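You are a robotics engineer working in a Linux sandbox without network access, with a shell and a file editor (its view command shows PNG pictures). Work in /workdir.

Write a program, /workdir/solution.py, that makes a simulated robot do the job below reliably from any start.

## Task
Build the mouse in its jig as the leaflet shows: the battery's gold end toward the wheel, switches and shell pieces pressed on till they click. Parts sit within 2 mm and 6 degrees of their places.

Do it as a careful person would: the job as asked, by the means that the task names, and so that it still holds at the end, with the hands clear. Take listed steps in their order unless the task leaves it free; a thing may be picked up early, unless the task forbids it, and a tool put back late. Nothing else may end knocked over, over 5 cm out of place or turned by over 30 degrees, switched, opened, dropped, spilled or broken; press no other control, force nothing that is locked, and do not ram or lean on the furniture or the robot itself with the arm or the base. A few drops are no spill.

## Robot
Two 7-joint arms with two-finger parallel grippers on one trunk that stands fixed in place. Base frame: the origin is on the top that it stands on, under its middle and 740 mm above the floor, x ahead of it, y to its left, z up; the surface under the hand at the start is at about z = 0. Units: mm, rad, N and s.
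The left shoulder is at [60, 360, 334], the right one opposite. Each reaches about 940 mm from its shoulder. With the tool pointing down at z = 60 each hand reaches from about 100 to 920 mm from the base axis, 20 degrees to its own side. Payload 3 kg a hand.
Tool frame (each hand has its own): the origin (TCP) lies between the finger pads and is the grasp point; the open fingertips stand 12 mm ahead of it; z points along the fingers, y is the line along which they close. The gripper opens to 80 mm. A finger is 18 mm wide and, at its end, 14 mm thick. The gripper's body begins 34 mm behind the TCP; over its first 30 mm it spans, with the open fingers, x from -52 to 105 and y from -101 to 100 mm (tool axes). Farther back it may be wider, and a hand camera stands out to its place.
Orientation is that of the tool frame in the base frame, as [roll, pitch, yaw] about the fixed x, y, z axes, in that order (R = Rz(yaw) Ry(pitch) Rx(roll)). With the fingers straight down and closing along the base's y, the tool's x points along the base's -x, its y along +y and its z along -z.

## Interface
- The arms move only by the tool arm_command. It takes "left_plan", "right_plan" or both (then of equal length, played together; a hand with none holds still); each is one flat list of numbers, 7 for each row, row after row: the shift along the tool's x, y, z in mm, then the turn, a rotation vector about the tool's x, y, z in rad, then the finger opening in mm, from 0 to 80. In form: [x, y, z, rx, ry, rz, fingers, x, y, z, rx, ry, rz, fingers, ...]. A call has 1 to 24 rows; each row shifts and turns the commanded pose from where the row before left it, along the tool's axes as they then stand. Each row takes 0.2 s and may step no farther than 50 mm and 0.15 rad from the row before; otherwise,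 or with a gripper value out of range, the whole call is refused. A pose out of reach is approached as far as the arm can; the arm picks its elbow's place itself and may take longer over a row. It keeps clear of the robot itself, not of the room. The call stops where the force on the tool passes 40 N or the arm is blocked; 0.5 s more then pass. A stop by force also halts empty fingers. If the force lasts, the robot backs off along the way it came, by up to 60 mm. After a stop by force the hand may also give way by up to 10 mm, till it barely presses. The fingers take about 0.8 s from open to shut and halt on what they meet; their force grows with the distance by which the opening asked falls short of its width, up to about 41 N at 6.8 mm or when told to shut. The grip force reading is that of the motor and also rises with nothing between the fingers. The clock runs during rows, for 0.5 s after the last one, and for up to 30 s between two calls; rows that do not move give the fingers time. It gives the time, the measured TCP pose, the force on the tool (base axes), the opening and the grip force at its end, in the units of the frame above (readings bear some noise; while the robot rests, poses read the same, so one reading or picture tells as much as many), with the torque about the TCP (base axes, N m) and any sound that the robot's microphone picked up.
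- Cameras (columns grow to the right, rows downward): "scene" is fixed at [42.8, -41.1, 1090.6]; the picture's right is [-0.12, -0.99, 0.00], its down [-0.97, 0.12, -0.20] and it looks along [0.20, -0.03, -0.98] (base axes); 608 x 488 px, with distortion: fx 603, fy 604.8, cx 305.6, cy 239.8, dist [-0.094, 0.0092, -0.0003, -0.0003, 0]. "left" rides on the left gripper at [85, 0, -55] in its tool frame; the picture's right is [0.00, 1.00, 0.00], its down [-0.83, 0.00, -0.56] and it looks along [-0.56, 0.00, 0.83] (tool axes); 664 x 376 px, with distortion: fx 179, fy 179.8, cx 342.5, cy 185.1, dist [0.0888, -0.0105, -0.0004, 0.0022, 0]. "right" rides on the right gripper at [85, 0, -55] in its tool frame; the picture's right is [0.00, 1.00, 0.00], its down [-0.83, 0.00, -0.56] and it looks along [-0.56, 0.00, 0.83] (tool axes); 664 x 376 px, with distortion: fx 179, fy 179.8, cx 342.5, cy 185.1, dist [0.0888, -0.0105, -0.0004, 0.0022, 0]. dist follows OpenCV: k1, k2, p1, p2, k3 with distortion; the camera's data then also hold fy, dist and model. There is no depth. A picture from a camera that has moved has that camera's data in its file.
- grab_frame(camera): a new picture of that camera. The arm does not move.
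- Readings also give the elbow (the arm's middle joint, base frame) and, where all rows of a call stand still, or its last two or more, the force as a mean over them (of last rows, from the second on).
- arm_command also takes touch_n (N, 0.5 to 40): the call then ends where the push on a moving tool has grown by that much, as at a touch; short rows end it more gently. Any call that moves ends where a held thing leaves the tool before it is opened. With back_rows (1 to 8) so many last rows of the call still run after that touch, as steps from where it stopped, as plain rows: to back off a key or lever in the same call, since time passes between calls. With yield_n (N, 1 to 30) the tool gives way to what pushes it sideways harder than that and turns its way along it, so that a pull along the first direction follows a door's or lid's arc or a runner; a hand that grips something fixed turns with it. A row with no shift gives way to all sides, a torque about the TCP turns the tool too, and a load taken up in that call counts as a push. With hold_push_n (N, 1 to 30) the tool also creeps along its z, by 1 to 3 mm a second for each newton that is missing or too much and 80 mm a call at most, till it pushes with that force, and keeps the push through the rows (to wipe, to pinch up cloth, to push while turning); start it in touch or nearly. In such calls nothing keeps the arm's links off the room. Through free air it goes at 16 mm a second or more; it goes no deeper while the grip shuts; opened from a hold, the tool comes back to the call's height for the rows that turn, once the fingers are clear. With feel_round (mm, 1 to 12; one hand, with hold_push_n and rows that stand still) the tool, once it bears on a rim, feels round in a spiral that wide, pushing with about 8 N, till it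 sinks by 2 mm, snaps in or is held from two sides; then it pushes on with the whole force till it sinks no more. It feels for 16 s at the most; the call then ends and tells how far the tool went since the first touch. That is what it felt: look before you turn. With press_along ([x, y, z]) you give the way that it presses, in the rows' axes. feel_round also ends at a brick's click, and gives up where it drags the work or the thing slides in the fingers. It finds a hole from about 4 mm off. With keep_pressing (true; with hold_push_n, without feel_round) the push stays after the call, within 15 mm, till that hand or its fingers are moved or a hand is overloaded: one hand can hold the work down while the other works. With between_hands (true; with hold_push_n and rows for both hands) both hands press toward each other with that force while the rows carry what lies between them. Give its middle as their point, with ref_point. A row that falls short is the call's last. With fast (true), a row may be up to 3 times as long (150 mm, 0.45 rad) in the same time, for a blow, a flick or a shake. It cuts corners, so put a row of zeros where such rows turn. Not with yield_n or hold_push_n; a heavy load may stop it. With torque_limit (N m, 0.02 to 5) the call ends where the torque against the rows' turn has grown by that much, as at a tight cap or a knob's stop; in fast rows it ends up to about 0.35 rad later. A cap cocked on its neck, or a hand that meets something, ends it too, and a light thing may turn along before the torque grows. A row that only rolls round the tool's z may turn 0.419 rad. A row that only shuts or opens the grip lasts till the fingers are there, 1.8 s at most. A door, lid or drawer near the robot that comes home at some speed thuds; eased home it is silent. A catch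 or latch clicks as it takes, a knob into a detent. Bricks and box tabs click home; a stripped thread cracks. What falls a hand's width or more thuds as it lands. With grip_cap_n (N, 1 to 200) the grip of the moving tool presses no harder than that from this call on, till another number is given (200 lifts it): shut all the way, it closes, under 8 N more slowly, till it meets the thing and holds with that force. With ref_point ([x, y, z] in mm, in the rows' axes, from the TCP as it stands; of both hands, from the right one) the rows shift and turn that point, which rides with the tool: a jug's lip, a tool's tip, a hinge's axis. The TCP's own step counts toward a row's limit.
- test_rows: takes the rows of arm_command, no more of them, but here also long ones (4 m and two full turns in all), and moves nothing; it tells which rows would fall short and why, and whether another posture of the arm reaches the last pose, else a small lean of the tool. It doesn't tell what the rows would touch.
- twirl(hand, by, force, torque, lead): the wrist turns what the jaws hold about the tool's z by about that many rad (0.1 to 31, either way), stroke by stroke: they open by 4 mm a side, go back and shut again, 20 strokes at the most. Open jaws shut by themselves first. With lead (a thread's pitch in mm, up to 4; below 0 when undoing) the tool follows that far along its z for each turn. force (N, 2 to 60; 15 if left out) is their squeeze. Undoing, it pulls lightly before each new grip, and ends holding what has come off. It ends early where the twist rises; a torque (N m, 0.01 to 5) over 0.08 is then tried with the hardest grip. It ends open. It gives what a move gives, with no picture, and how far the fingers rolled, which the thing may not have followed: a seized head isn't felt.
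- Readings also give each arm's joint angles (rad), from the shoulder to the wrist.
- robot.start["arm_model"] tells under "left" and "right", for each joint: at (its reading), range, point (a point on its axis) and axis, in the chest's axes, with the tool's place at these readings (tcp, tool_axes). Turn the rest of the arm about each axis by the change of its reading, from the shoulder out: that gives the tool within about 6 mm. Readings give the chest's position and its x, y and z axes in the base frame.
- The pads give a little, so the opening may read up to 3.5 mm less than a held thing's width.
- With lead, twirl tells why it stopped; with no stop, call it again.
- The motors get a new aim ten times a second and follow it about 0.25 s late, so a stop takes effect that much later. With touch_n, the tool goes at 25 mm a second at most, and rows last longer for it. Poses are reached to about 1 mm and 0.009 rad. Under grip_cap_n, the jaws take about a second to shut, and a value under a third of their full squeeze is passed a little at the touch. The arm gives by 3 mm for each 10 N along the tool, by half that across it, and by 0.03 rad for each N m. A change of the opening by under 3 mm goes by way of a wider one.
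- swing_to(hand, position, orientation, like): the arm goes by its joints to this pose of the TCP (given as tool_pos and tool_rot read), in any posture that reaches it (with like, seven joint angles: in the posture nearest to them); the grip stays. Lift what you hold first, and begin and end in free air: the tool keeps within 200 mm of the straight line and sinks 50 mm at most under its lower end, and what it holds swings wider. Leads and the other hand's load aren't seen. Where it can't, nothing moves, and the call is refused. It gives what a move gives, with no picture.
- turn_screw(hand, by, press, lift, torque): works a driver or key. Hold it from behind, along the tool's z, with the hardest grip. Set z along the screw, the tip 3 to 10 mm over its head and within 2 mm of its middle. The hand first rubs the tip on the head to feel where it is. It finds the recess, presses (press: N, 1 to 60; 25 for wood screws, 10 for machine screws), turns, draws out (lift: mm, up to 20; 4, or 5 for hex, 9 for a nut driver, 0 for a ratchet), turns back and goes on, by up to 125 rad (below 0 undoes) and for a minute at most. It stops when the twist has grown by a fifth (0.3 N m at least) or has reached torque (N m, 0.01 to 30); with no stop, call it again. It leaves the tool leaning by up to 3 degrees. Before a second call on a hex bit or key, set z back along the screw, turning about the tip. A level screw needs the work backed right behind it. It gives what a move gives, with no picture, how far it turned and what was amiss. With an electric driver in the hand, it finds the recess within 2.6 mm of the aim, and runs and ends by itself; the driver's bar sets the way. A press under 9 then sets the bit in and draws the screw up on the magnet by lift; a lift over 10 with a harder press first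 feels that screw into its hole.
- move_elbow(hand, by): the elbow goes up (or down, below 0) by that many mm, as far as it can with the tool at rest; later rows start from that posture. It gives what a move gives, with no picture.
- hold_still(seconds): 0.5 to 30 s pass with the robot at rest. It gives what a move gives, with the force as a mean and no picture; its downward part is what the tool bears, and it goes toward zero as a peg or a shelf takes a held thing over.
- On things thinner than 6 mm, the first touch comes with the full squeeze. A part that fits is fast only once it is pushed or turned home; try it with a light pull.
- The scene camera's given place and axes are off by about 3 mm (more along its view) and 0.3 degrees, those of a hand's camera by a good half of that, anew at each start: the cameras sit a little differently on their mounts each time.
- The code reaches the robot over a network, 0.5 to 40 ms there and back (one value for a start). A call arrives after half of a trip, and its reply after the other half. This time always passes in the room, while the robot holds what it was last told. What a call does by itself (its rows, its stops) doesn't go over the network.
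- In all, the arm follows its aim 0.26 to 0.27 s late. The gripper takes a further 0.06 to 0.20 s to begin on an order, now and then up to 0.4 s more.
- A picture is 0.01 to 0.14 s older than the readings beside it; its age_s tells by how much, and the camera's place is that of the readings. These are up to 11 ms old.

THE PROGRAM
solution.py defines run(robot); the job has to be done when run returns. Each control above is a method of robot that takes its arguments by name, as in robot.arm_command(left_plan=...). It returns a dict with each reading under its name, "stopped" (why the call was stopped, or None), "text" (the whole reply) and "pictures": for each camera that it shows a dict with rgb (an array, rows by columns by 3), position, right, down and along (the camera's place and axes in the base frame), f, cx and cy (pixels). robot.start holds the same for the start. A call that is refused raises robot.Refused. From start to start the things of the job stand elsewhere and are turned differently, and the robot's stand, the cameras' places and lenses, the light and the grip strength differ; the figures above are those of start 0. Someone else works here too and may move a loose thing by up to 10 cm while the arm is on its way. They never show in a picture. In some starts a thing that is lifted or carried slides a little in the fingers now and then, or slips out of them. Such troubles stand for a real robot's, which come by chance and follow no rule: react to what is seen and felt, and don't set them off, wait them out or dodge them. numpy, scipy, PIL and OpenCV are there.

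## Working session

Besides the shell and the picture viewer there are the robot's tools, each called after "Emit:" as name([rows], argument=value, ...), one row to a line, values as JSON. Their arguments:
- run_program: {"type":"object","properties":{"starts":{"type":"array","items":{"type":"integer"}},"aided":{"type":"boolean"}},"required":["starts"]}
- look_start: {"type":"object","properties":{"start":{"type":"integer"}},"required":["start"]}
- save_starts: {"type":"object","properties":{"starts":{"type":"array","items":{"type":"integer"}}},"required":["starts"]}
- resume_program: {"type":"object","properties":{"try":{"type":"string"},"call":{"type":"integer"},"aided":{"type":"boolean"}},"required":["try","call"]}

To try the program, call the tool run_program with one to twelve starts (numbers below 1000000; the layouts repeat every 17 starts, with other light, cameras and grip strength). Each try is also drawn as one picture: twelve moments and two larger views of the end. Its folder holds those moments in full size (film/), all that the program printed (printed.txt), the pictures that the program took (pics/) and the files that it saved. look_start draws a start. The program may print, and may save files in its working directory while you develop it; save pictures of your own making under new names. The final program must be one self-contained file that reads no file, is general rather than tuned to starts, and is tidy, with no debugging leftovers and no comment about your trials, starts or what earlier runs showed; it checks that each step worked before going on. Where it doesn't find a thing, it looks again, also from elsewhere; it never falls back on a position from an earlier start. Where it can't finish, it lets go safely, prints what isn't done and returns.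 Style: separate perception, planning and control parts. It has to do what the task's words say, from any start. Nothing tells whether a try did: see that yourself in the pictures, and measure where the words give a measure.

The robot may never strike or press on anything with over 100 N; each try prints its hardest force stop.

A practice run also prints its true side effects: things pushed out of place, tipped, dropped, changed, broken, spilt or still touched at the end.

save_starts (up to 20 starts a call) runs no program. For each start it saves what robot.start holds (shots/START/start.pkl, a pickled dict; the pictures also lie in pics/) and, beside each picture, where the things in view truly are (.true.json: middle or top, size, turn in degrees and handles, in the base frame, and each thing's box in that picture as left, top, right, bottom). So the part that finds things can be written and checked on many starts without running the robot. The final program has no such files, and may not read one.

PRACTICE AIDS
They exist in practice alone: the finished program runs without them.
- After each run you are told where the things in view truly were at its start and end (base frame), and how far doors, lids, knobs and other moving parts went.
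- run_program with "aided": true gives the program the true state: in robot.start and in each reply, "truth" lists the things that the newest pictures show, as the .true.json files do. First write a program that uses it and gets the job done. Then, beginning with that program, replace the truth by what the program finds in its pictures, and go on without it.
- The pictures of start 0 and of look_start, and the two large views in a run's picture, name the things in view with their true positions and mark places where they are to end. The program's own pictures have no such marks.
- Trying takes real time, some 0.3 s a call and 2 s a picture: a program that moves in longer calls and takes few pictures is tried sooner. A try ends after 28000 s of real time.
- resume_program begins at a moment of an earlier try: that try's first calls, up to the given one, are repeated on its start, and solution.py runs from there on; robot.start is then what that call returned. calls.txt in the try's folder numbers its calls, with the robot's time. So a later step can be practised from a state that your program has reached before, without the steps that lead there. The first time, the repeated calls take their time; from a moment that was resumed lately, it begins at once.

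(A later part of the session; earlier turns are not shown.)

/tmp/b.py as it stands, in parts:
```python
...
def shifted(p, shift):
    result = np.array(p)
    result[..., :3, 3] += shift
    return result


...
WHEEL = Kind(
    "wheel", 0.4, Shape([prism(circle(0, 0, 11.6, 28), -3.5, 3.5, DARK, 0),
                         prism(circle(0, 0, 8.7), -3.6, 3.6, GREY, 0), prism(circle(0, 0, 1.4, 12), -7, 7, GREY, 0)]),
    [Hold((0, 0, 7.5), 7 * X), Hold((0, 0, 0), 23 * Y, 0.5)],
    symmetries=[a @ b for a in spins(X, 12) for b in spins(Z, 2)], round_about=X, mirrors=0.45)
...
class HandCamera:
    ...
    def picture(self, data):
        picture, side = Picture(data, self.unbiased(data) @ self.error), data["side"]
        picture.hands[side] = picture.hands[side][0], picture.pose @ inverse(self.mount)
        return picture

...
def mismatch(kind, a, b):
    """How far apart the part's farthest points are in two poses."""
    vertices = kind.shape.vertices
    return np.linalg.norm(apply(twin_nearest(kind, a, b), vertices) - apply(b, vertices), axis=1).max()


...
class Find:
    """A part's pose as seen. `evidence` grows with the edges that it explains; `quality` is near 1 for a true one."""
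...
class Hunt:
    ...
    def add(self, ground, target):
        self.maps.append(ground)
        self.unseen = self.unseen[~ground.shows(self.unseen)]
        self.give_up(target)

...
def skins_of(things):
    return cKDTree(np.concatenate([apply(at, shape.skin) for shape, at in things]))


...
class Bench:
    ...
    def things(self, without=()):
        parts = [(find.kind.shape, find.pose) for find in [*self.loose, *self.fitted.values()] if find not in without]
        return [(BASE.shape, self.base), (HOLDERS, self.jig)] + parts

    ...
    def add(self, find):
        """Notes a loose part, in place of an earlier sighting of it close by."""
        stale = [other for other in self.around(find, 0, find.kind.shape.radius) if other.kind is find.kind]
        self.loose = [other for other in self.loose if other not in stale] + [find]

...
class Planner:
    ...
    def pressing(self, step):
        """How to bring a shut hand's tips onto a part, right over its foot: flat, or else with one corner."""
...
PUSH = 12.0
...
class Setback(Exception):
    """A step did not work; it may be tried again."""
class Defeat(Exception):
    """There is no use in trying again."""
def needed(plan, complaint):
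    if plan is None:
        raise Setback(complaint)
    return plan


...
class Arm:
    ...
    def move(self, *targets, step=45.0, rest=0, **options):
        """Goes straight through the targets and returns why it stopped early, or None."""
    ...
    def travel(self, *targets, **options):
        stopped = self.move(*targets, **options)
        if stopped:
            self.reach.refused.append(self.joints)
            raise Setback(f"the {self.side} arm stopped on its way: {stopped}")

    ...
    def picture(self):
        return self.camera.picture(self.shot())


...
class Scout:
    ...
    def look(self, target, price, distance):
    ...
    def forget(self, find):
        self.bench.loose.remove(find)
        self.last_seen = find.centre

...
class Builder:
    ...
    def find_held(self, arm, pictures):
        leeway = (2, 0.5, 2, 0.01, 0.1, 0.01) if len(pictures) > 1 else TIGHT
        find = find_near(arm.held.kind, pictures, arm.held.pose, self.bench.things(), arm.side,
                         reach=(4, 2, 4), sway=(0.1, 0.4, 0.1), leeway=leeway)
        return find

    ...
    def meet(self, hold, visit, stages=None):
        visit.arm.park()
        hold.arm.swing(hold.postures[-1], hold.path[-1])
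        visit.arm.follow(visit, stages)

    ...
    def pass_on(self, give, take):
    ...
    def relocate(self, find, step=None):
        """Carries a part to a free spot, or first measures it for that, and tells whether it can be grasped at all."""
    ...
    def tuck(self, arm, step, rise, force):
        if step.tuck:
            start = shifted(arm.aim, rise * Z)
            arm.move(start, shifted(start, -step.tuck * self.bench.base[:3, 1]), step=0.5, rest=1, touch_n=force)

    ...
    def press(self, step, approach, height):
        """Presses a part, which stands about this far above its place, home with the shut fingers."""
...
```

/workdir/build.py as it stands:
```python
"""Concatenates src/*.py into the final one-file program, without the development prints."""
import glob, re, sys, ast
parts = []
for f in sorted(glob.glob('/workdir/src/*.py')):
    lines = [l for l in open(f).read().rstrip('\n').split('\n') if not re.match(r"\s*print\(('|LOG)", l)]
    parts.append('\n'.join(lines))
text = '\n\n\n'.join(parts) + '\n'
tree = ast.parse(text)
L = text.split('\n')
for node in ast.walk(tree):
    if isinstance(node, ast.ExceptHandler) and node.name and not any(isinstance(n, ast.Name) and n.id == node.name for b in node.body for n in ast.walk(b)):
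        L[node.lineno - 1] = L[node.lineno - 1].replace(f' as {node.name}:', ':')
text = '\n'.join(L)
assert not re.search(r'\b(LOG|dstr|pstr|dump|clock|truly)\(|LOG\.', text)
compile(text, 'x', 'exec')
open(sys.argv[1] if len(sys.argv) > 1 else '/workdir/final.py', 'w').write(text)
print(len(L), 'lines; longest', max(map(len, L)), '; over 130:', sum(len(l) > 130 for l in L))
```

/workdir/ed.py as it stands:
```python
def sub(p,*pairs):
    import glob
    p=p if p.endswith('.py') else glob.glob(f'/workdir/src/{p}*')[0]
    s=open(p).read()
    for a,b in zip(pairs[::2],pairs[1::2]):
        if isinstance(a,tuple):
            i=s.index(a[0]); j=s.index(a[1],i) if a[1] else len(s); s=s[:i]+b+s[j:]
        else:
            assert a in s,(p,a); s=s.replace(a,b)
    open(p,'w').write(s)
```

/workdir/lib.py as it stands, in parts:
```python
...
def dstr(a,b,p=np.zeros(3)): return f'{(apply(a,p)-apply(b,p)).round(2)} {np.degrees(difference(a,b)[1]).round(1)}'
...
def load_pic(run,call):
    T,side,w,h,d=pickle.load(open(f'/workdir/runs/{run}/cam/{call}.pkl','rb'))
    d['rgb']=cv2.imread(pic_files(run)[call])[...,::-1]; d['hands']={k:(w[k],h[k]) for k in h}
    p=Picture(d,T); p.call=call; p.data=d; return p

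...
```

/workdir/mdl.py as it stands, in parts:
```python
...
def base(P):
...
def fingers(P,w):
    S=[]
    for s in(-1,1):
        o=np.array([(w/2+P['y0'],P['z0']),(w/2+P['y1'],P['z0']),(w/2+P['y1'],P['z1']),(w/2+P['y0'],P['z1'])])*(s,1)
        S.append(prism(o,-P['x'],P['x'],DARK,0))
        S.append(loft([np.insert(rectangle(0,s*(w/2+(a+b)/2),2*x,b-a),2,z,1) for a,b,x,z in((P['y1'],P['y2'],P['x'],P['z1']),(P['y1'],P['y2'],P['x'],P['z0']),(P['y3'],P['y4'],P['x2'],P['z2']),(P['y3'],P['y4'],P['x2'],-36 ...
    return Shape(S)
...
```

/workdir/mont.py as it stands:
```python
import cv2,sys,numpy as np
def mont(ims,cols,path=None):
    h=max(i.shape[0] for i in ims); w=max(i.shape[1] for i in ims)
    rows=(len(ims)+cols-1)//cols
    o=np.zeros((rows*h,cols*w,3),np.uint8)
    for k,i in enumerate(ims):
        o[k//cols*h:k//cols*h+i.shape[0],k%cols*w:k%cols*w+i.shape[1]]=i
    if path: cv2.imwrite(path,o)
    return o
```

View /workdir/v/b.jpg

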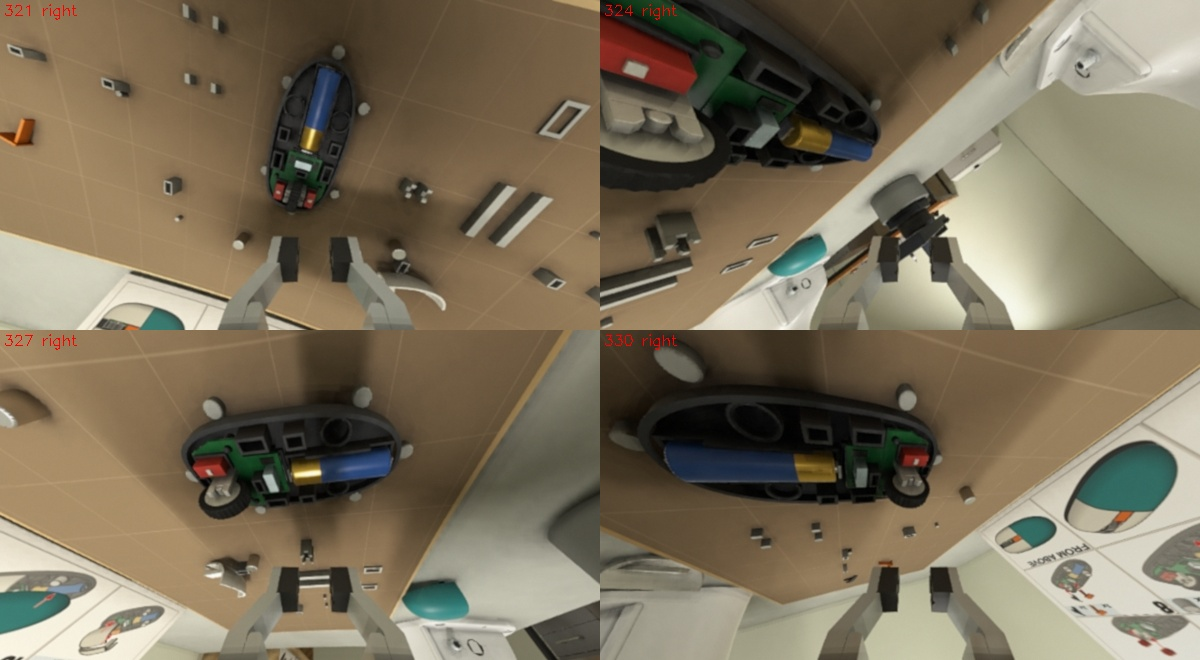

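```bash
cd /workdir && for r in runs/04[1-7]* runs/03[5-9]*; do [ -f $r/out.txt ] && awk -v r=$(basename $r) '/^[0-9]+ [a-z]/{p=$2} p=="battery" && /hover|poke|placed|press/{sub(/.*placed/,"placed"); sub(/true \[[^]]*\]/,""); sub(/\{.*/,""); s=s" |"$0} END{if(s) print r,s}' $r/out.txt; done | sed -E 's/ +/ /g; s/\[ /[/g; s/ \]/]/g; s/hover [0-9]+ //' | cut -c1-230 | tail -48
python - <<'EOF'
from drv import *
T=[]
for c,box in ((321,(280,30,420,230)),(327,(200,50,460,200)),(330,(60,40,400,170)),(294,(280,30,460,230))):
    try:
        p=load_pic('047_start187',c); im=np.uint8(p.rgb[box[1]:box[3],box[0]:box[2],::-1]); s=min(600/im.shape[1],450/im.shape[0])
        im=cv2.resize(im,None,fx=s,fy=s,interpolation=cv2.INTER_CUBIC); im=np.uint8(255*(im/255)**0.6); o=np.zeros((450,600,3),np.uint8); o[:im.shape[0],:im.shape[1]]=im[:450,:600]; T.append(o)
    except Exception as e: print(e)
mont(T,2,'v/b.jpg')
EOF
```

```text
042_start135 | left [-2.48 -0.15 9.27] [119.4 119.4 16.] | poke [-0.24 0.73 4.23] 2 0 13.0 |placed [0.43 0.17 0.1] [0.2 -0. -0.4] 0.89 yaw -90.0 tilt 11
042_start136 | left [-0. -0.11 9.67] [-127.2 -127.2 -0.1] | poke [0.13 0. 4.04] 2 0 12.9 |placed [-0.06 -0.08 -0.02] [0.3 0. 0.1] 0.93 yaw -89.0 tilt 11
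042_start137 | right [0.01 0.36 9.8] [127.1 127.1 -0.4] | poke [0.24 0.01 3.9] 2 0 12.9 |placed [-0.01 -0.55 -0.67] [0.7 0. 0.2] 0.98 yaw -91.0 tilt 11
042_start138 | right [-0.02 0.07 9.11] [127.1 -127.1 0.5] | poke [-0.34 -0.05 4.8] 2 0 12.8 |placed [-0.25 -0.47 -0.35] [0.6 -0. 0.2] 0.91 yaw -91.0 tilt 18
042_start144 | left [0.01 -0.32 9.77] [127. 127. -0.6] | poke [0.44 -0.48 4.16] 2 0 12.9 |placed [-0.55 -0.07 0.12] [0.2 0. -0.7] 1.03 yaw -90.0 tilt 76
042_start149 | right [-4.59 -0.36 7.83] [-110.4 110.1 -29.1] | poke [0.21 -0.59 4.57] 2 0 12.8 |placed [-0.31 -0.45 -0.24] [0.6 -0. 0.3] 0.93 yaw 90.0 tilt 154
043_start140 | left [0. 0.26 9.53] [-127.2 -127.2 -0.1] | poke [-0.22 -0.17 4.15] 2 0 12.7 |placed [-0.38 -0.32 -0.07] [0.3 0. -0.2] 1.05 yaw -90.0 tilt 11
043_start141 | left [-0. -0.04 9.53] [-126.8 -126.8 -1.2] | poke [-0.04 1.09 4.41] 2 0 12.8 |placed [-0.2 -0.22 0.25] [0.3 0. 0.1] 0.91 yaw -90.0 tilt 11
043_start142 | right [-0. -0.36 9.58] [127. -127. 0.6] | poke [0.44 0.27 4.01] 2 0 12.8 |placed [0.12 -0.36 -0.12] [0.3 -0. -0.] 1.06 yaw -91.0 tilt 3
043_start145 | left [-0. 0.03 9.54] [-127.1 127.1 0.3] | poke [-0.23 -0.06 4.41] 2 0 12.6 |placed [0.81 -0.08 0.06] [0.3 0. 0.4] 1.04 yaw -90.0 tilt 10
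044_start146 | left [0.31 0.37 11.41] [-126.7 -127.7 -0.2] | poke [-0.34 0.63 3.53] 2 0 12.6 |placed [0.08 -0.3 0.04] [0.2 -0. -0.3] 0.97 yaw -90.0 tilt 11
044_start147 | left [0.15 -5.48 -9.06] [1.4 -1.4 90.1] | poke [-0.51 0.3 4.95] 2 0 12.7 |placed [-0.56 0.2 -0.03] [0.4 0. -0.3] 0.94 yaw 88.0 tilt 169
044_start148 | left [-2.6 0.1 10.02] [-119.3 119.3 -15.8] | poke [-0.17 0.5 3.48] 2 0 12.9 |placed [0.16 -0.15 -0.14] [0.5 -0. -0.3] 1.08 yaw 90.0 tilt 124
044_start150 | left [-2.96 -14.55 11.2] [121.4 123.5 24.4] | poke [0.16 0.38 4.32] 2 0 13.2 |placed [-0.59 -0.27 0.06] [0.1 0. -0.5] 0.98 yaw -90.0 tilt 11
044_start151 | left [2.54 0.1 9.66] [-119.4 -119.4 16.] | hover 387 left [3.03 -0.63 10.78] [-118.8 -119.1 14.8] | poke [-0.18 0.38 4.01] 2 0 12.7 |placed [0.36 -0.2 0.07] [0.2 -0. -0.3] 0.9 yaw -90.0 tilt 12
044_start152 | left [0.03 -0.24 9.1] [-126.9 -126.9 -0.8] | poke [0.7 0.22 4.71] 2 0 12.8 |placed [0.35 -0.15 0.03] [0.3 0. -0.2] 0.94 yaw -90.0 tilt 8
044_start153 | left [-0.01 -0.15 9.84] [-127.2 -127.2 -0.2] | poke [-0.23 -0.03 4.38] 2 0 12.9 |placed [-0.27 0.16 0.11] [0.4 -0. -0.3] 0.98 yaw -90.0 tilt 11
044_start154 | right [-0. -0.33 9.54] [-127.2 -127.2 -0.2] | poke [0.05 0.16 4.08] 2 0 13.0 |placed [0.33 -0.42 -0.36] [0.5 0. -0.1] 0.99 yaw -90.0 tilt 11
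045_start155 | right [0.03 0.36 9.87] [-127.1 127.1 0.4] | poke [-0.03 0.16 4.04] 2 0 12.8 |placed [0.32 -0.28 0.25] [0.7 -0. -0.4] 1.02 yaw -90.0 tilt 11
045_start156 | left [0.04 -0.41 9.92] [127.2 -127.2 0.1] | poke [-0.06 0.54 3.83] 2 0 12.8 |placed [0.36 0.17 -0.14] [1. -0. -0.1] 1.07 yaw -90.0 tilt 11
045_start157 | left [-0.03 0.54 9.86] [127.2 127.2 -0.1] | poke [0.12 -0.17 4.07] 2 0 13.0 |placed [-0.15 0.31 0.31] [0.3 -0. -0.2] 0.99 yaw -89.0 tilt 11
045_start158 | left [0.02 0.22 10.32] [-126.7 -126.7 -1.4] | poke [0.01 0.27 3.66] 2 0 12.6 |placed [-0.47 -0.29 -0.07] [0.2 -0. -0.1] 1.0 yaw -90.0 tilt 11
045_start159 | left [0. -0.04 9.71] [127. 127. -0.5] | poke [-0.01 -0.01 4.25] 2 0 12.7 |placed [-0.38 -0.05 0.03] [0.2 -0. 0.1] 0.98 yaw -90.0 tilt 11
045_start160 | left [-0.03 -13.04 9.82] [-126.7 126.7 1.2] | poke [-0.8 0.62 4.08] 2 0 12.7 |placed [0.53 -0.07 -0.15] [1.1 -0. 0.3] 0.99 yaw -91.0 tilt 15
045_start161 | left [0. 0.13 9.74] [127.1 127.1 -0.5] | poke [0.11 -0.32 4.17] 2 0 12.8 |placed [0.53 -0.16 -0.06] [0.2 0. -0.] 1.04 yaw -90.0 tilt 56
045_start162 | left [-0.01 0.09 9.46] [127.2 -127.2 0.1] | poke [-0.34 0.21 4.29] 2 0 12.8 |placed [-0.37 -0.05 -0.11] [0.7 0. 0.6] 1.08 yaw -90.0 tilt 11
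047_start180 | left [-0.02 -5.54 9.73] [127.2 127.2 -0.2] | poke [0.39 -0.17 4.1] 2 0 13.0 |placed [0.41 -0.44 -0.3] [0.3 0. -0.2] 0.98 yaw -91.0 tilt 34
047_start181 | left [2.43 -5.71 -8.19] [-12.2 -11.4 89.9] | poke [0.4 -0.35 5.16] 3 1 12.9 |placed [-0.08 -0.5 -0.01] [0.2 -0. -0.5] 1.04 yaw 90.0 tilt 169
047_start182 | left [-0.01 0.25 9.96] [-127.2 127.2 0.1] | poke [-0.43 0.2 4.28] 2 0 13.1 |placed [0.57 -0.27 -0.31] [0.7 -0. 0.] 1.05 yaw -89.0 tilt 11
047_start183 | right [0.01 -0.08 9.44] [-127.2 127.2 0.2] | poke [0.02 0.22 4.36] 2 0 12.9 |placed [0.94 -0.13 0.31] [0.3 0. 0.5] 1.01 yaw 90.0 tilt 151
047_start184 | left [-2.52 0.24 9.5] [119.2 119.1 15.4] | poke [-0.64 0.61 4.04] 2 0 13.1 |placed [-0.27 -0.04 -0.1] [0.4 -0. 0.6] 0.95 yaw -90.0 tilt 10
047_start185 | right [2.42 -0.32 8.94] [-119.4 -119.4 16.] | poke [0.08 0.46 4.35] 2 0 12.9 |placed [-0.58 -0.46 -0.13] [0.1 0. 0.] 1.08 yaw -90.0 tilt 11
047_start186 | left [0.01 -0.79 9.23] [-127. -127. -0.7] | poke [0.18 -0.6 4.57] 2 0 13.1 |placed [-0.37 -0.32 0.08] [0.2 0. -0.2] 1.02 yaw -90.0 tilt 11
047_start187 | right [0.19 -0.49 11.81] [-126.9 126.7 1.] | poke [-0.18 0.16 4.44] 2 0 13.1 |placed [-0.81 0.84 3.09] [0.4 -0. -1.3] 0.88 yaw -90.0 tilt 12 |placed [-0.88 0.03 3.13] [0.9 0. -2.4] 0.87 yaw -90.0 tilt 12 | press bat
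035_start100 | left [2.47 -0.16 9.19] [-119.4 -119.5 16.2] | poke [-0.2 -0.25 4.22] 2 0 12.8 |placed [-0.23 -0.33 0.51] [0.4 -0. -0.] 0.98 yaw -91.0 tilt 14
035_start75 | left [-0.03 0.42 9.31] [127.2 -127.2 0.2] | poke [0.9 -0.67 4.42] 2 0 12.9 |placed [0.42 -0.17 -0.19] [0.8 -0. 0.2] 1.05 yaw -90.0 tilt 34
035_start76 | left [-2.44 -0.29 8.98] [119.2 119. 15.2] | poke [0.92 -0.07 4.62] 2 0 13.2 |placed [-0.34 0.73 0.04] [0.1 0. 0.] 1.01 yaw -90.0 tilt 79
035_start77 | left [-0. 0.24 9.65] [-127.2 127.2 0.3] | poke [-0.29 -0.29 4.45] 2 0 13.1 |placed [-0.07 0.22 0.04] [0.2 0. 0.1] 1.09 yaw -90.0 tilt 11
035_start91 | left [0.03 -5.39 9.77] [127.1 127.1 -0.5] | poke [-0.12 0.33 3.89] 2 0 12.8 |placed [-0.1 0.38 0.07] [0.3 -0. -0.] 1.02 yaw -90.0 tilt 11
035_start96 | left [0.06 -5.52 -8.8] [-0.5 0.5 89.9] | poke [-0.22 0.25 4.77] 2 0 12.9 |placed [-0.34 0.87 0.29] [0.5 -0. -0.] 0.97 yaw 90.0 tilt 169
038_start108 | left [0.04 -5.42 9.19] [127.2 127.2 -0.] | poke [-0.14 -0.58 4.62] 2 0 12.6 |placed [0.59 0.55 0.19] [0.3 0. 0.4] 0.96 yaw -89.0 tilt 11
038_start83 | right [0. 0.12 9.52] [127.3 127.3 -0.] | poke [-0.3 0.01 4.21] 2 0 13.0 |placed [-0.01 0.2 -0.17] [0.3 -0. -0.4] 1.07 yaw -91.0 tilt 11
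038_start84 | left [-0.01 -0.33 9.81] [-126.7 -126.7 -1.2] | poke [0.26 0.14 4.04] 2 0 12.7 |placed [0.24 0.16 0.23] [0.3 0. -0.1] 0.95 yaw -91.0 tilt 34
038_start99 | left [-0.01 0.13 9.39] [127.1 127.1 -0.4] | poke [-0.19 -0.06 4.22] 2 0 12.8 |placed [-0.5 0.38 0.36] [0.5 0. -0.6] 1.01 yaw -90.0 tilt 12
039_start102 | left [0. 0.15 9.63] [-127.2 -127.2 -0.2] | poke [0.17 0.57 5.58] 2 0 13.2 |placed [-0.18 0.77 3.02] [6.9 0. 0.] 0.93 yaw -88.0 tilt 13 |placed [-0.31 0.66 3.03] [7. -0. -0.] 1.04 yaw -88.0 tilt 13 | press battery 30
039_start110 | left [-0.01 -0.14 9.68] [126.9 126.9 -0.8] | poke [-0.12 -0.18 4.17] 2 0 13.1 |placed [0.02 0.14 0.31] [0.3 0. 0.2] 0.96 yaw -90.0 tilt 79
039_start130 | left [-2.56 -5.16 -9.51] [11.1 12.5 89.5] | poke [0.25 -0.05 4.5] 2 0 12.6 |placed [-0.56 -0.27 0.25] [0.3 -0. -0.1] 0.94 yaw 91.0 tilt 174
039_start94 | right [-0.01 -0.31 9.47] [-127.2 -127.2 -0.1] | poke [-0.32 -0.05 4.24] 2 0 12.5 |placed [-0.64 -0.33 -0.49] [-0. -0. -0.4] 1.09 yaw -91.0 tilt 17
```

View /workdir/v/b.jpg

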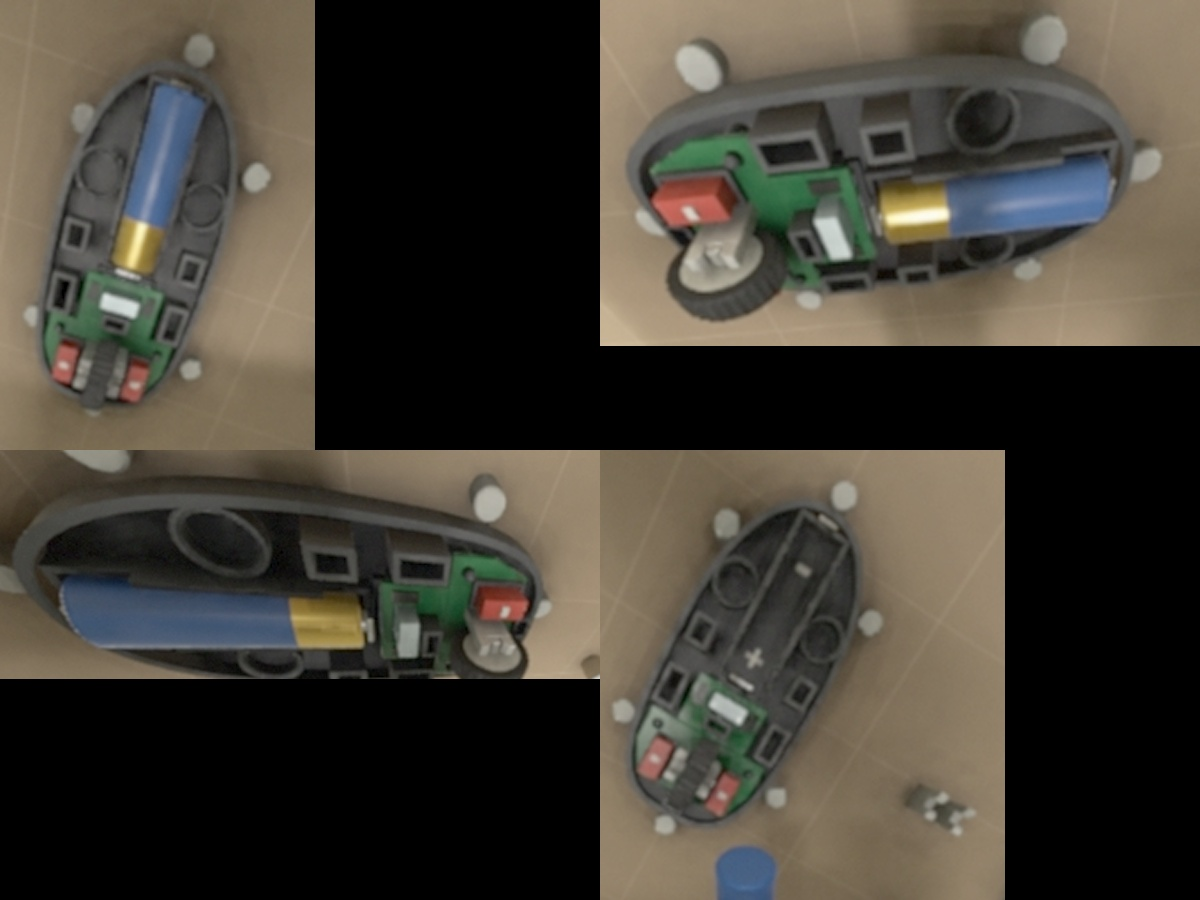

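View /workdir/v/a.jpg

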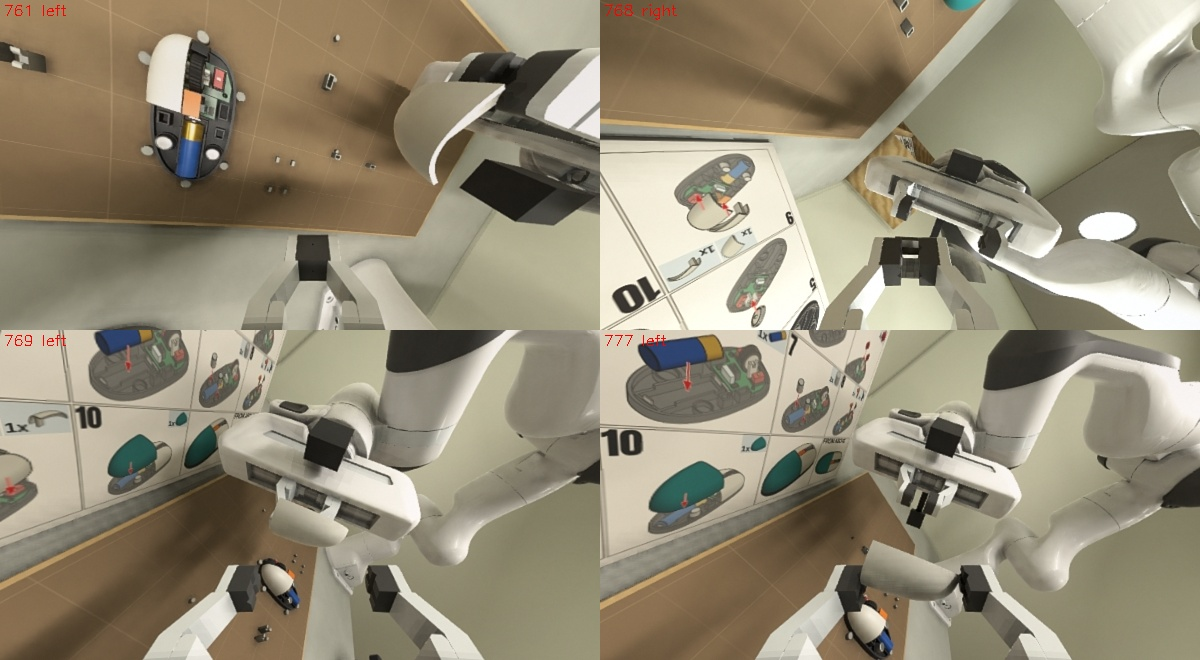

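```bash
cd /workdir && cat fv.py; for s in 180 181 183 184 185 186; do echo "== $s"; awk '/^[0-9]+ [a-z]/{p=$3} p=="button" && /^[0-9]|grasp|held [23]|hover|poke|press|!!/' runs/047_start$s/out.txt | sed -E 's/ +/ /g; s/\[ /[/g; s/ \]/]/g; s/grasp (left|right) \[[^]]*\] \[[^]]*\]/grasp/; s/\} .*//' | cut -c1-75 | paste -sd'|' | sed -E 's/\|([0-9]+ [lr])/\n\1/g' | sed -E 's/\[[0-9]+s cpu[^]]*\]//; s/ \[[^]]*\] [0-9]+ ([01]\.[0-9]+) [0-9.]+/ q\1/g'; done
```

```text
import sys,glob,cv2
from mont import mont
run=glob.glob(f'/workdir/runs/{sys.argv[1]}*')[0]; a,b=int(sys.argv[2]),int(sys.argv[3])
T=[]
for f in sorted(glob.glob(run+'/fit/*')):
    if a<=int(f.split('/')[-1][:4])<=b:
        im=cv2.imread(f); T+=[im[:,i:i+300] for i in range(0,im.shape[1],300)]
px=int(sys.argv[4]) if len(sys.argv)>4 else 300
mont([cv2.resize(t,(px,px),interpolation=cv2.INTER_AREA) for t in T],min(len(T),1200//px),'/workdir/v/a.jpg'); print(len(T))
== 180
537 left button | grasp width 9.4 of 10.0 [0.6 -0.4 0.2] 0| held 3 [0.55 0.51 0.44] q0.68| held 2 [0.14 -0.09 0.26] q0.89| grasp width 54.6 of 56.0 [-0.3 0.3 0.5] 0| held 3 [-0.08 0.08 0.15] q0.84| hover 591 left [-18.95 31.54 19.56] [-29.8 -146.6 -8.4]| poke [0.4 0. 7.17] 4 0 54.6| press left button 608 [-0.27 -0.15 1.32] [-0.3 0.1 -0.1] {'snaps': 5, 'pop
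614 right button | grasp width 9.0 of 10.0 [-0.1 -0.2 -0.4] 0| held 3 [-0.78 -0.23 0.11] q0.91| held 2 [-0.04 0.24 0.83] q0.97| grasp width 54.9 of 56.0 [-0.1 0.2 0.] 0| held 3 [-0.58 -0.01 0.27] q0.91|!! 665 it slipped out of the fingers 
665 right button | grasp width 9.1 of 10.0 [-0.1 -0.2 0.1] 0| held 3 [-0.96 0.27 1.81] q0.84| held 2 [-0.06 -0.16 0.35] q0.91| grasp width 54.7 of 56.0 [-0.6 0.1 0.1] 0| held 3 [0.13 0.04 -0.07] q0.56| hover 731 right [18.26 31.34 19.53] [-165.3 -32.6 -45.]| poke [-0.36 -0.73 10.26] 5 0 54.7| poke [0.43 -0.12 7.46] 5 0 54.7| press right button 750 [0.02 0.52 1.91] [-0.1 -0.1 0.1] {'snaps': 6, 'pops
== 181
559 left button | grasp width 8.9 of 10.0 [-0.1 -0.1 0.1] 0|!! 569 it slipped out of the fingers 
569 left button | grasp width 53.5 of 56.0 [0.7 0.1 0.7] 1.2| held 3 [0.04 -0.9 0.06] q0.88| held 2 [0.44 -0.28 0.19] q0.86| grasp width 36.3 of 37.3 [-0.1 0.7 0.1] 0|!! 615 the left arm stopped on its way: out of reach 
617 left button | held 3 [-1.92 -2.17 1.13] q0.49|!! 637 it slipped out of the fingers 
637 left button | grasp width 8.6 of 10.0 [0.3 -0.2 0.3] 0| held 3 [-0.19 0.79 2.5] q0.91| held 2 [-0.23 -0.31 0.29] q0.89| grasp width 54.7 of 56.0 [-0.3 0.8 0.3] 0| held 3 [-0.2 -0.03 0.56] q1.02| hover 704 left [-18.73 31.53 19.26] [-29.7 -147.5 -7.4]| poke [0.04 -0.01 6.85] 5 1 54.7| press left button 720 [-0.49 -0.24 1.67] [0. 0.1 -0.3] {'snaps': 6, 'pops'
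726 right button | grasp width 8.9 of 10.0 [-0.4 -0.1 0.9] 0| held 3 [0.04 0.16 0.76] q0.88| held 2 [-0.09 -0.19 0.14] q1.08| grasp width 54.7 of 56.0 [-1.4 1.9 -0.1] 0| held 3 [-0.3 -0.07 0.21] q1.01| hover 783 right [19.03 31.53 19.35] [-165.3 -32.5 -44.8]| poke [0.02 -0.1 5.86] 6 1 54.7| press right button 799 [-0.66 0.85 1.99] [0.1 0.1 0.1] {'snaps': 7, 'pops'
== 183
561 left button | grasp width 9.0 of 10.0 [-0.4 0.6 0.2] 0| held 3 [-0.57 0.3 0.51] q0.9| held 2 [0.88 -0.19 -0.78] q0.84| grasp width 54.7 of 56.0 [0. 0.3 0.1] 0| held 3 [0.52 0.1 -0.46] q0.96| hover 615 left [-18.28 31.21 19.06] [-30.1 -148.2 -7.2]| poke [0.48 0.31 7.61] 4 0 54.7| press left button 632 [-0.02 0.29 1.28] [-0.2 0.2 0.] {'snaps': 5, 'pops':
638 right button | grasp width 54.5 of 55.1 [0.6 0.8 -0.7] 0| grasp width 9.1 of 10.0 [0.2 1.2 0.4] 0| held 3 [0.75 -0.21 0.79] q0.94| held 2 [-0.07 0.09 0.5] q0.97| grasp width 54.9 of 56.0 [0.5 -0.5 0.] 0| held 3 [-0.49 -0.17 0.28] q1.0| hover 723 right [19.16 31.48 19.43] [-165.4 -32.1 -44.4]| poke [0.13 -0.08 6.49] 5 0 54.9| press right button 739 [0.31 0.43 2.08] [0.1 0.2 -0.1] {'snaps': 6, 'pops'
== 184
572 left button | grasp width 9.2 of 10.0 [0. -0.7 0.2] 0| held 3 [-0.15 0.47 0.36] q0.79| held 2 [0.21 -0.05 0.14] q0.78| grasp width 54.4 of 56.0 [0. 0. 1.1] 0| held 3 [-0.25 0.03 0.44] q0.76| hover 626 left [-18.18 31.27 19.26] [-29.7 -146.3 -8.4]| poke [0.68 -0.02 7.97] 4 1 54.1| press nose strip 642 [0.36 -0.69 1.51] [-0.2 0.2 0.] {'snaps': 4, 'pops': | press speed key 647 [-0.06 -0.61 0.53] [-0.1 0.1 0.1] {'snaps': 5, 'pops':| press left button 652 [-0.16 -0.89 2.1] [-0.1 0.1 0.2] {'snaps': 5, 'pops'| press nose strip 662 [-0.62 -0.52 0.21] [0.1 0.1 -0.] {'snaps': 6, 'pops':
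663 right button | grasp width 9.1 of 10.0 [-0.3 -0.2 0.5] 0| held 3 [-0.43 -0.26 -0.35] q0.88| held 2 [3.17 0.01 -0.25] q0.85| grasp width 54.5 of 56.0 [-0.4 -0.6 -0.7] 0|!! 697 it slipped out of the fingers 
698 right button | grasp width 58.5 of 59.5 [0.2 0.5 -0.2] 0| grasp width 9.4 of 10.0 [0.9 -0.7 0.8] 0| held 3 [0.08 0.01 -0.42] q0.95| held 2 [-0.57 -0.07 1.69] q0.91| grasp width 54.4 of 56.0 [-0.4 0. 0.2] 0| held 3 [-0.03 -0.1 0.38] q0.93| hover 786 right [18.78 31.42 19.81] [-165.4 -32.3 -43.6]| poke [-0.39 -0.13 5.97] 6 1 54.4| press right button 803 [0.06 -1.07 1.11] [-0.1 -0.1 0.2] {'snaps': 7, 'pop
== 185
532 left button | grasp width 8.9 of 10.0 [-0.3 0.1 0.] 0| held 3 [-0.19 -0.32 0.85] q0.73| held 2 [-1.86 -0.22 1.] q0.81| grasp width 54.1 of 56.0 [0.8 1. 0.6] 0| held 3 [-1.01 -0.14 1.73] q0.94| hover 589 right [-21.48 32.47 20.89] [155.9 -30.4 63.9]| poke [-0.48 -0.08 6.83] 4 0 54.1| press left button 605 [-0.53 0.47 1.55] [-0.2 0.1 0.2] {'snaps': 5, 'pops'
611 right button | grasp width 9.2 of 10.0 [0.4 -0.2 0.2] 0| held 3 [0.16 -0.44 0.81] q1.0| held 2 [-0.03 -0.16 -0.26] q0.9| grasp width 54.7 of 56.0 [-0.5 -0.4 0.] 0| held 3 [-0.19 -0.08 0.36] q0.85| hover 669 right [18.45 31.3 19.34] [-165.6 -33.2 -43.7]| poke [-0.38 -0.4 5.91] 5 0 54.7| press right button 685 [-0.11 0.85 1.56] [0.1 0.2 0.2] {'snaps': 6, 'pops'
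== 186
526 left button | grasp width 8.5 of 10.0 [0.1 -0.2 0.4] 0| held 3 [-0.33 -0.16 2.11] q0.94| held 2 [0.04 0.13 -0.11] q0.97| grasp width 54.6 of 56.0 [-1. 0.7 -0.1] 0| held 3 [-0.52 0.25 0.29] q0.8| hover 582 left [-18.68 31.22 19.49] [-28.6 -146.6 -8.8]| poke [0.09 0.33 6.07] 4 0 54.6| press left button 598 [-0.32 -0.21 1.67] [-0.1 0.2 -0.2] {'snaps': 5, 'pop
604 right button |!! 609 it is no longer where it was seen 
609 right button | grasp width 9.2 of 10.0 [-0.1 0. -0.3] 0| held 3 [-0.28 -0.82 0.46] q0.9| held 2 [-0.21 0.27 0.15] q0.81| grasp width 54.9 of 56.0 [-0.3 -0.5 0.8] 0| held 3 [-0.42 -0.06 0.58] q0.95| hover 667 right [18.72 31.43 19.68] [-165.5 -32.4 -44.]| poke [-0.36 -0.66 7.33] 5 0 54.9| press right button 684 [-0.23 0.94 2.19] [0.2 0.2 0.] {'snaps': 6, 'pops':
```

```bash
cd /workdir && cp -r src src_bak47 && cat > e.py <<'EOF'
from ed import sub
sub('62',
'''        self.glances = []
        self.stumbles = 0
        self.unsettled = False
''','''        self.glances, self.portraits = [], []
        self.stumbles = 0
        self.unsettled = self.balked = False
''',
'arm.held, self.glances = Find(find.kind, held, quality=1.0), []','arm.held, self.glances, self.portraits = Find(find.kind, held, quality=1.0), [], []',
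'''        self.glances.append(self.find_held(arm, pictures[:1]))
''','''        self.glances.append(self.find_held(arm, pictures[:1]))
        self.portraits = pictures[1:]
''',
('''    def pass_on(self''','''        part = Find(giver.held.kind'''),
'''    def pass_on(self, give, take):
        """Hands a part over, but balks once if it seems to have slid; gives the arm that then holds it."""
        giver, taker = give.arm, take.arm
        taker.opening = take.opening
        self.meet(give, take, 2)
        pictures = [giver.picture(), taker.picture()]
        moved = mismatch(giver.held.kind, self.find_held(giver, pictures).pose, giver.held.pose)
        self.balked = moved > 2 and not self.balked
        print('  moved', round(moved, 2), self.balked)
        if self.balked:
            taker.travel(take.path[0])
            return giver
        giver.held = self.find_held(giver, pictures + self.portraits)
''',
'''        if doubtful or self.relocate(find, step) or any(map(self.relocate, neighbours)):
            return
''','''        if doubtful or self.relocate(find, step):
            return
        if mismatch(step.kind, find.pose, self.bench.goal(step)) < 7:
            self.scout.forget(find)
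            self.placed.add(step)
            raise Setback("it lies askew in its seat")
        if any(map(self.relocate, neighbours)):
            return
''',
'''        self.tuck(arm, step, 0.7, 3.0)
''','''        if step.tuck:
            start = shifted(arm.aim, 0.7 * Z)
            arm.move(start, shifted(start, -step.tuck * self.bench.base[:3, 1]), step=0.5, rest=1, touch_n=3)
''',
('''    def tuck(self''','''    @staticmethod
    def lift_off'''),'',
('''    def press(self''','''        arm, tool = approach'''),
'''    def press(self, step, approach, error):
        """Presses a part, which is off its place by this much, home with the shut fingers."""
        height = np.linalg.norm(error)
''',
'''        self.tuck(arm, step, 0.0, PUSH)
''','''        if not step.clicks:
            print('   touch', dstr(arm.pose, tool), error @ self.bench.base[:3, :3])
            self.rub(arm, step, error)
''',
'''    def unfastened(self):''','''    def rub(self, arm, step, error):
        """Drags a loose part under the fingertips toward its place, and to and fro, so that it settles."""
        across, along = self.bench.base[:3, :2].T
        goal = shifted(arm.pose, np.clip(-1.6 * error, -5, 5) * (1, 1, 0) - step.tuck * along)
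        sways = (0,) if step.kind is WHEEL else (0, 1.8, -1.8, 0)
        arm.move(rest=3, hold_push_n=RUB)
        arm.move(*(shifted(goal, sway * across + Z * (arm.aim - goal)[2, 3]) for sway in sways), step=0.8, hold_push_n=RUB)

    def unfastened(self):''',
'self.press(step, approach, 0)','self.press(step, approach, np.zeros(3))',
'''offset > 6 or angle > 0.3 or pressed == 2''','''offset > 6 or angle > (0.3 if step.clicks else 0.6) or pressed == 2''',
'''            self.press(step, needed(self.planner.pressing(step), "there is no room to press it"), offset)
''','''            approach = needed(self.planner.pressing(step), "there is no room to press it")
            self.press(step, approach, find.centre - goal.centre)
''')
sub('62',('''        across, along = self.bench.base[:3, :2].T''','''    def unfastened'''),
'''        arm.move(rest=3, hold_push_n=RUB)
        across, along = self.bench.base[:3, :2].T
        goal = shifted(arm.aim, np.clip(-1.6 * error, -5, 5) * (1, 1, 0) - step.tuck * along)
        sways = (0,) if step.kind is WHEEL else (0, 1.8, -1.8, 0)
        arm.move(*(shifted(goal, sway * across) for sway in sways), step=0.8, hold_push_n=RUB)

''')
sub('60','''EMPTY = 0.55''','''RUB = 5.0
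EMPTY = 0.55''',''' or "yield_n" in options''','')
sub('61','''FAR = 180.0
''','''FAR = 180.0
PATIENCE = 2700.0
''',
'''    def look(self, target, price, distance):
''','''    def look(self, target, price, distance):
        if self.arms[0].readings["time"] > PATIENCE:
            raise Defeat("it has taken too long")
''')
sub('44','''        gains = np.where((gaps > gaps[:, :1] - 1).all(1), room''','''        fixed = skins_of(bench.things(bench.loose)).query(swept[:, 2:] + 2 * Z, distance_upper_bound=1)[0]
        gains = np.where((gaps > gaps[:, :1] - 1).all(1) & (fixed > 0.7).all((1, 2)), room''')
EOF
python e.py; grep -n "def mismatch" -A8 src/*.py; grep -n "def find_near" -A32 src/24_fit.py; sed -n 1,200p lib.py | grep -n "class Logged" -A45; python build.py /tmp/b.py; python lint.py /tmp/b.py 120
```

```text
src/24_fit.py:77:def mismatch(kind, a, b):
src/24_fit.py-78-    """How far apart the part's farthest points are in two poses."""
src/24_fit.py-79-    vertices = kind.shape.vertices
src/24_fit.py-80-    return np.linalg.norm(apply(twin_nearest(kind, a, b), vertices) - apply(b, vertices), axis=1).max()
src/24_fit.py-81-
src/24_fit.py-82-
src/24_fit.py-83-LOOSE = np.array([5, 5, 5, 0.3, 0.3, 0.3])
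src/24_fit.py-84-TIGHT = LOOSE / 25
src/24_fit.py-85-RESTING = LOOSE * (1, 1, 0.04, 0.01, 0.01, 1)
239:def find_near(kind, pictures, expected, things, holder=None, reach=(4, 4, 4), sway=(0.2, 0.2, 0.2), leeway=LOOSE,
240-              fine=False):
241-    """The part's pose near the expected one, in the base frame or in the holder's tool frame."""
242-    centre = apply(expected, kind.shape.centre)
243-    views = views_of(pictures, centre, 1.15 * kind.shape.radius + max(reach), holder, things)
244-    slack, twist_step = (0.7, 0.015) if fine else (max(0.6, kind.shape.radius / 30), 0.1)
245-    poses = [turned_about(expected, twist, centre) for twist in lattice(twist_step, *sway)]
246-    guesses = search(kind, views, poses, lattice(1.6 * slack, *reach), slack, 4)
247-    find = best_fit(kind, views, [expected] + guesses, leeway, expected)
248-    find.pose = twin_nearest(kind, find.pose, expected)
249-    return find
11:class Logged:
12-    """wraps the robot, logs all calls"""
13-    def __init__(s,robot):
14-        global LOG; LOG=s
15-        s._r=robot; s.start=robot.start; s.Refused=robot.Refused; s.n=0; s.truth={}; s.f=open('log.pkl','wb'); s.t0=time.time(); s.fits=0
16-        pickle.dump({k:v for k,v in s.start.items() if k!='pictures'},open('start.pkl','wb'))
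17-    setbacks=0; limit=1400
18-    def setback(s):
19-        s.setbacks+=1
20-        if s.setbacks>13: raise KeyError("dev setbacks")
21-        return ''
22-    def __getattr__(s,name):
23-        def f(**kw):
24-            t=time.time()
25-            if s.n>s.limit or t-s.t0>7000: raise KeyError("dev limit")
26-            try: r=getattr(s._r,name)(**kw)
27-            except s.Refused as e:
28-                print('  REFUSED',s.n,name,*[np.array(kw[k]) for k in('hand','position') if k in kw]); raise
29-            s.n+=1
30-            pickle.dump((name,kw,{k:v for k,v in r.items() if k!='pictures'},time.time()-t),s.f); s.f.flush()
31-            s.last=r
32-            return r
33-        return f
34-def read_log(run):
35-    f=open(f'/workdir/runs/{run}/log.pkl','rb'); o=[]
36-    try:
37-        while 1: o.append(pickle.load(f))
38-    except EOFError: return o
39-def overlay(v,shape,T,px=360,g=.7,edges=True):
40-    k=px/v.size; im=cv2.resize((255*(np.clip(v.rgb,0,255)/255)**g).astype(np.uint8)[...,::-1],(px,px),interpolation=cv2.INTER_CUBIC).copy()
41-    if edges:
42-        o=v.outline(shape,T,max(.5,5/k/v.scale))
43-        for p in (o.pixels+.5)*k-.5: cv2.circle(im,tuple(np.int32(p*16)),8,(0,255,255),-1,cv2.LINE_AA,4)
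44-    return im
45-def make_arms(robot):
46-    rd=dict(robot.start)
47-    room=Room([np.array(rd['arm_model'][h]['point'][0])+rd['chest position'] for h in('left','right')])
48-    L,R=[Arm(robot,h,rd,room,Ear()) for h in('left','right')]; L.other=R; R.other=L
49-    return L,R,room
50-TRUE={'sensor lens':LENS,'mouse circuit board':CIRCUIT,'red microswitch':SWITCH,'scroll wheel':WHEEL,'mouse battery':BATTERY,'steel weight':WEIGHT,'orange speed key':KEY,'nose strip':NOSE,'left mouse button':LEFT_BUTTON,'right mouse button':RIGHT_BUTTON,'teal palm cover':COVER}
51-def pstr(T): return f'{T[:3,3].round(2)} {np.degrees(turn_vector(T[:3,:3])).round(1)}'
52-def dstr(a,b,p=np.zeros(3)): return f'{(apply(a,p)-apply(b,p)).round(2)} {np.degrees(difference(a,b)[1]).round(1)}'
53-def pack(p):
54-    q=Picture.__new__(Picture); q.__dict__.update(p.__dict__); q.rgb=cv2.imencode('.png',p.rgb.astype(np.uint8))[1]; q.open=None; return q
55-def unpack(q):
56-    q.rgb=cv2.imdecode(q.rgb,1).astype(np.float32); q.open=np.ones(q.rgb.shape[:2],np.float32); return q
3076 lines; longest 120 ; over 130: 0
0 over 120
```

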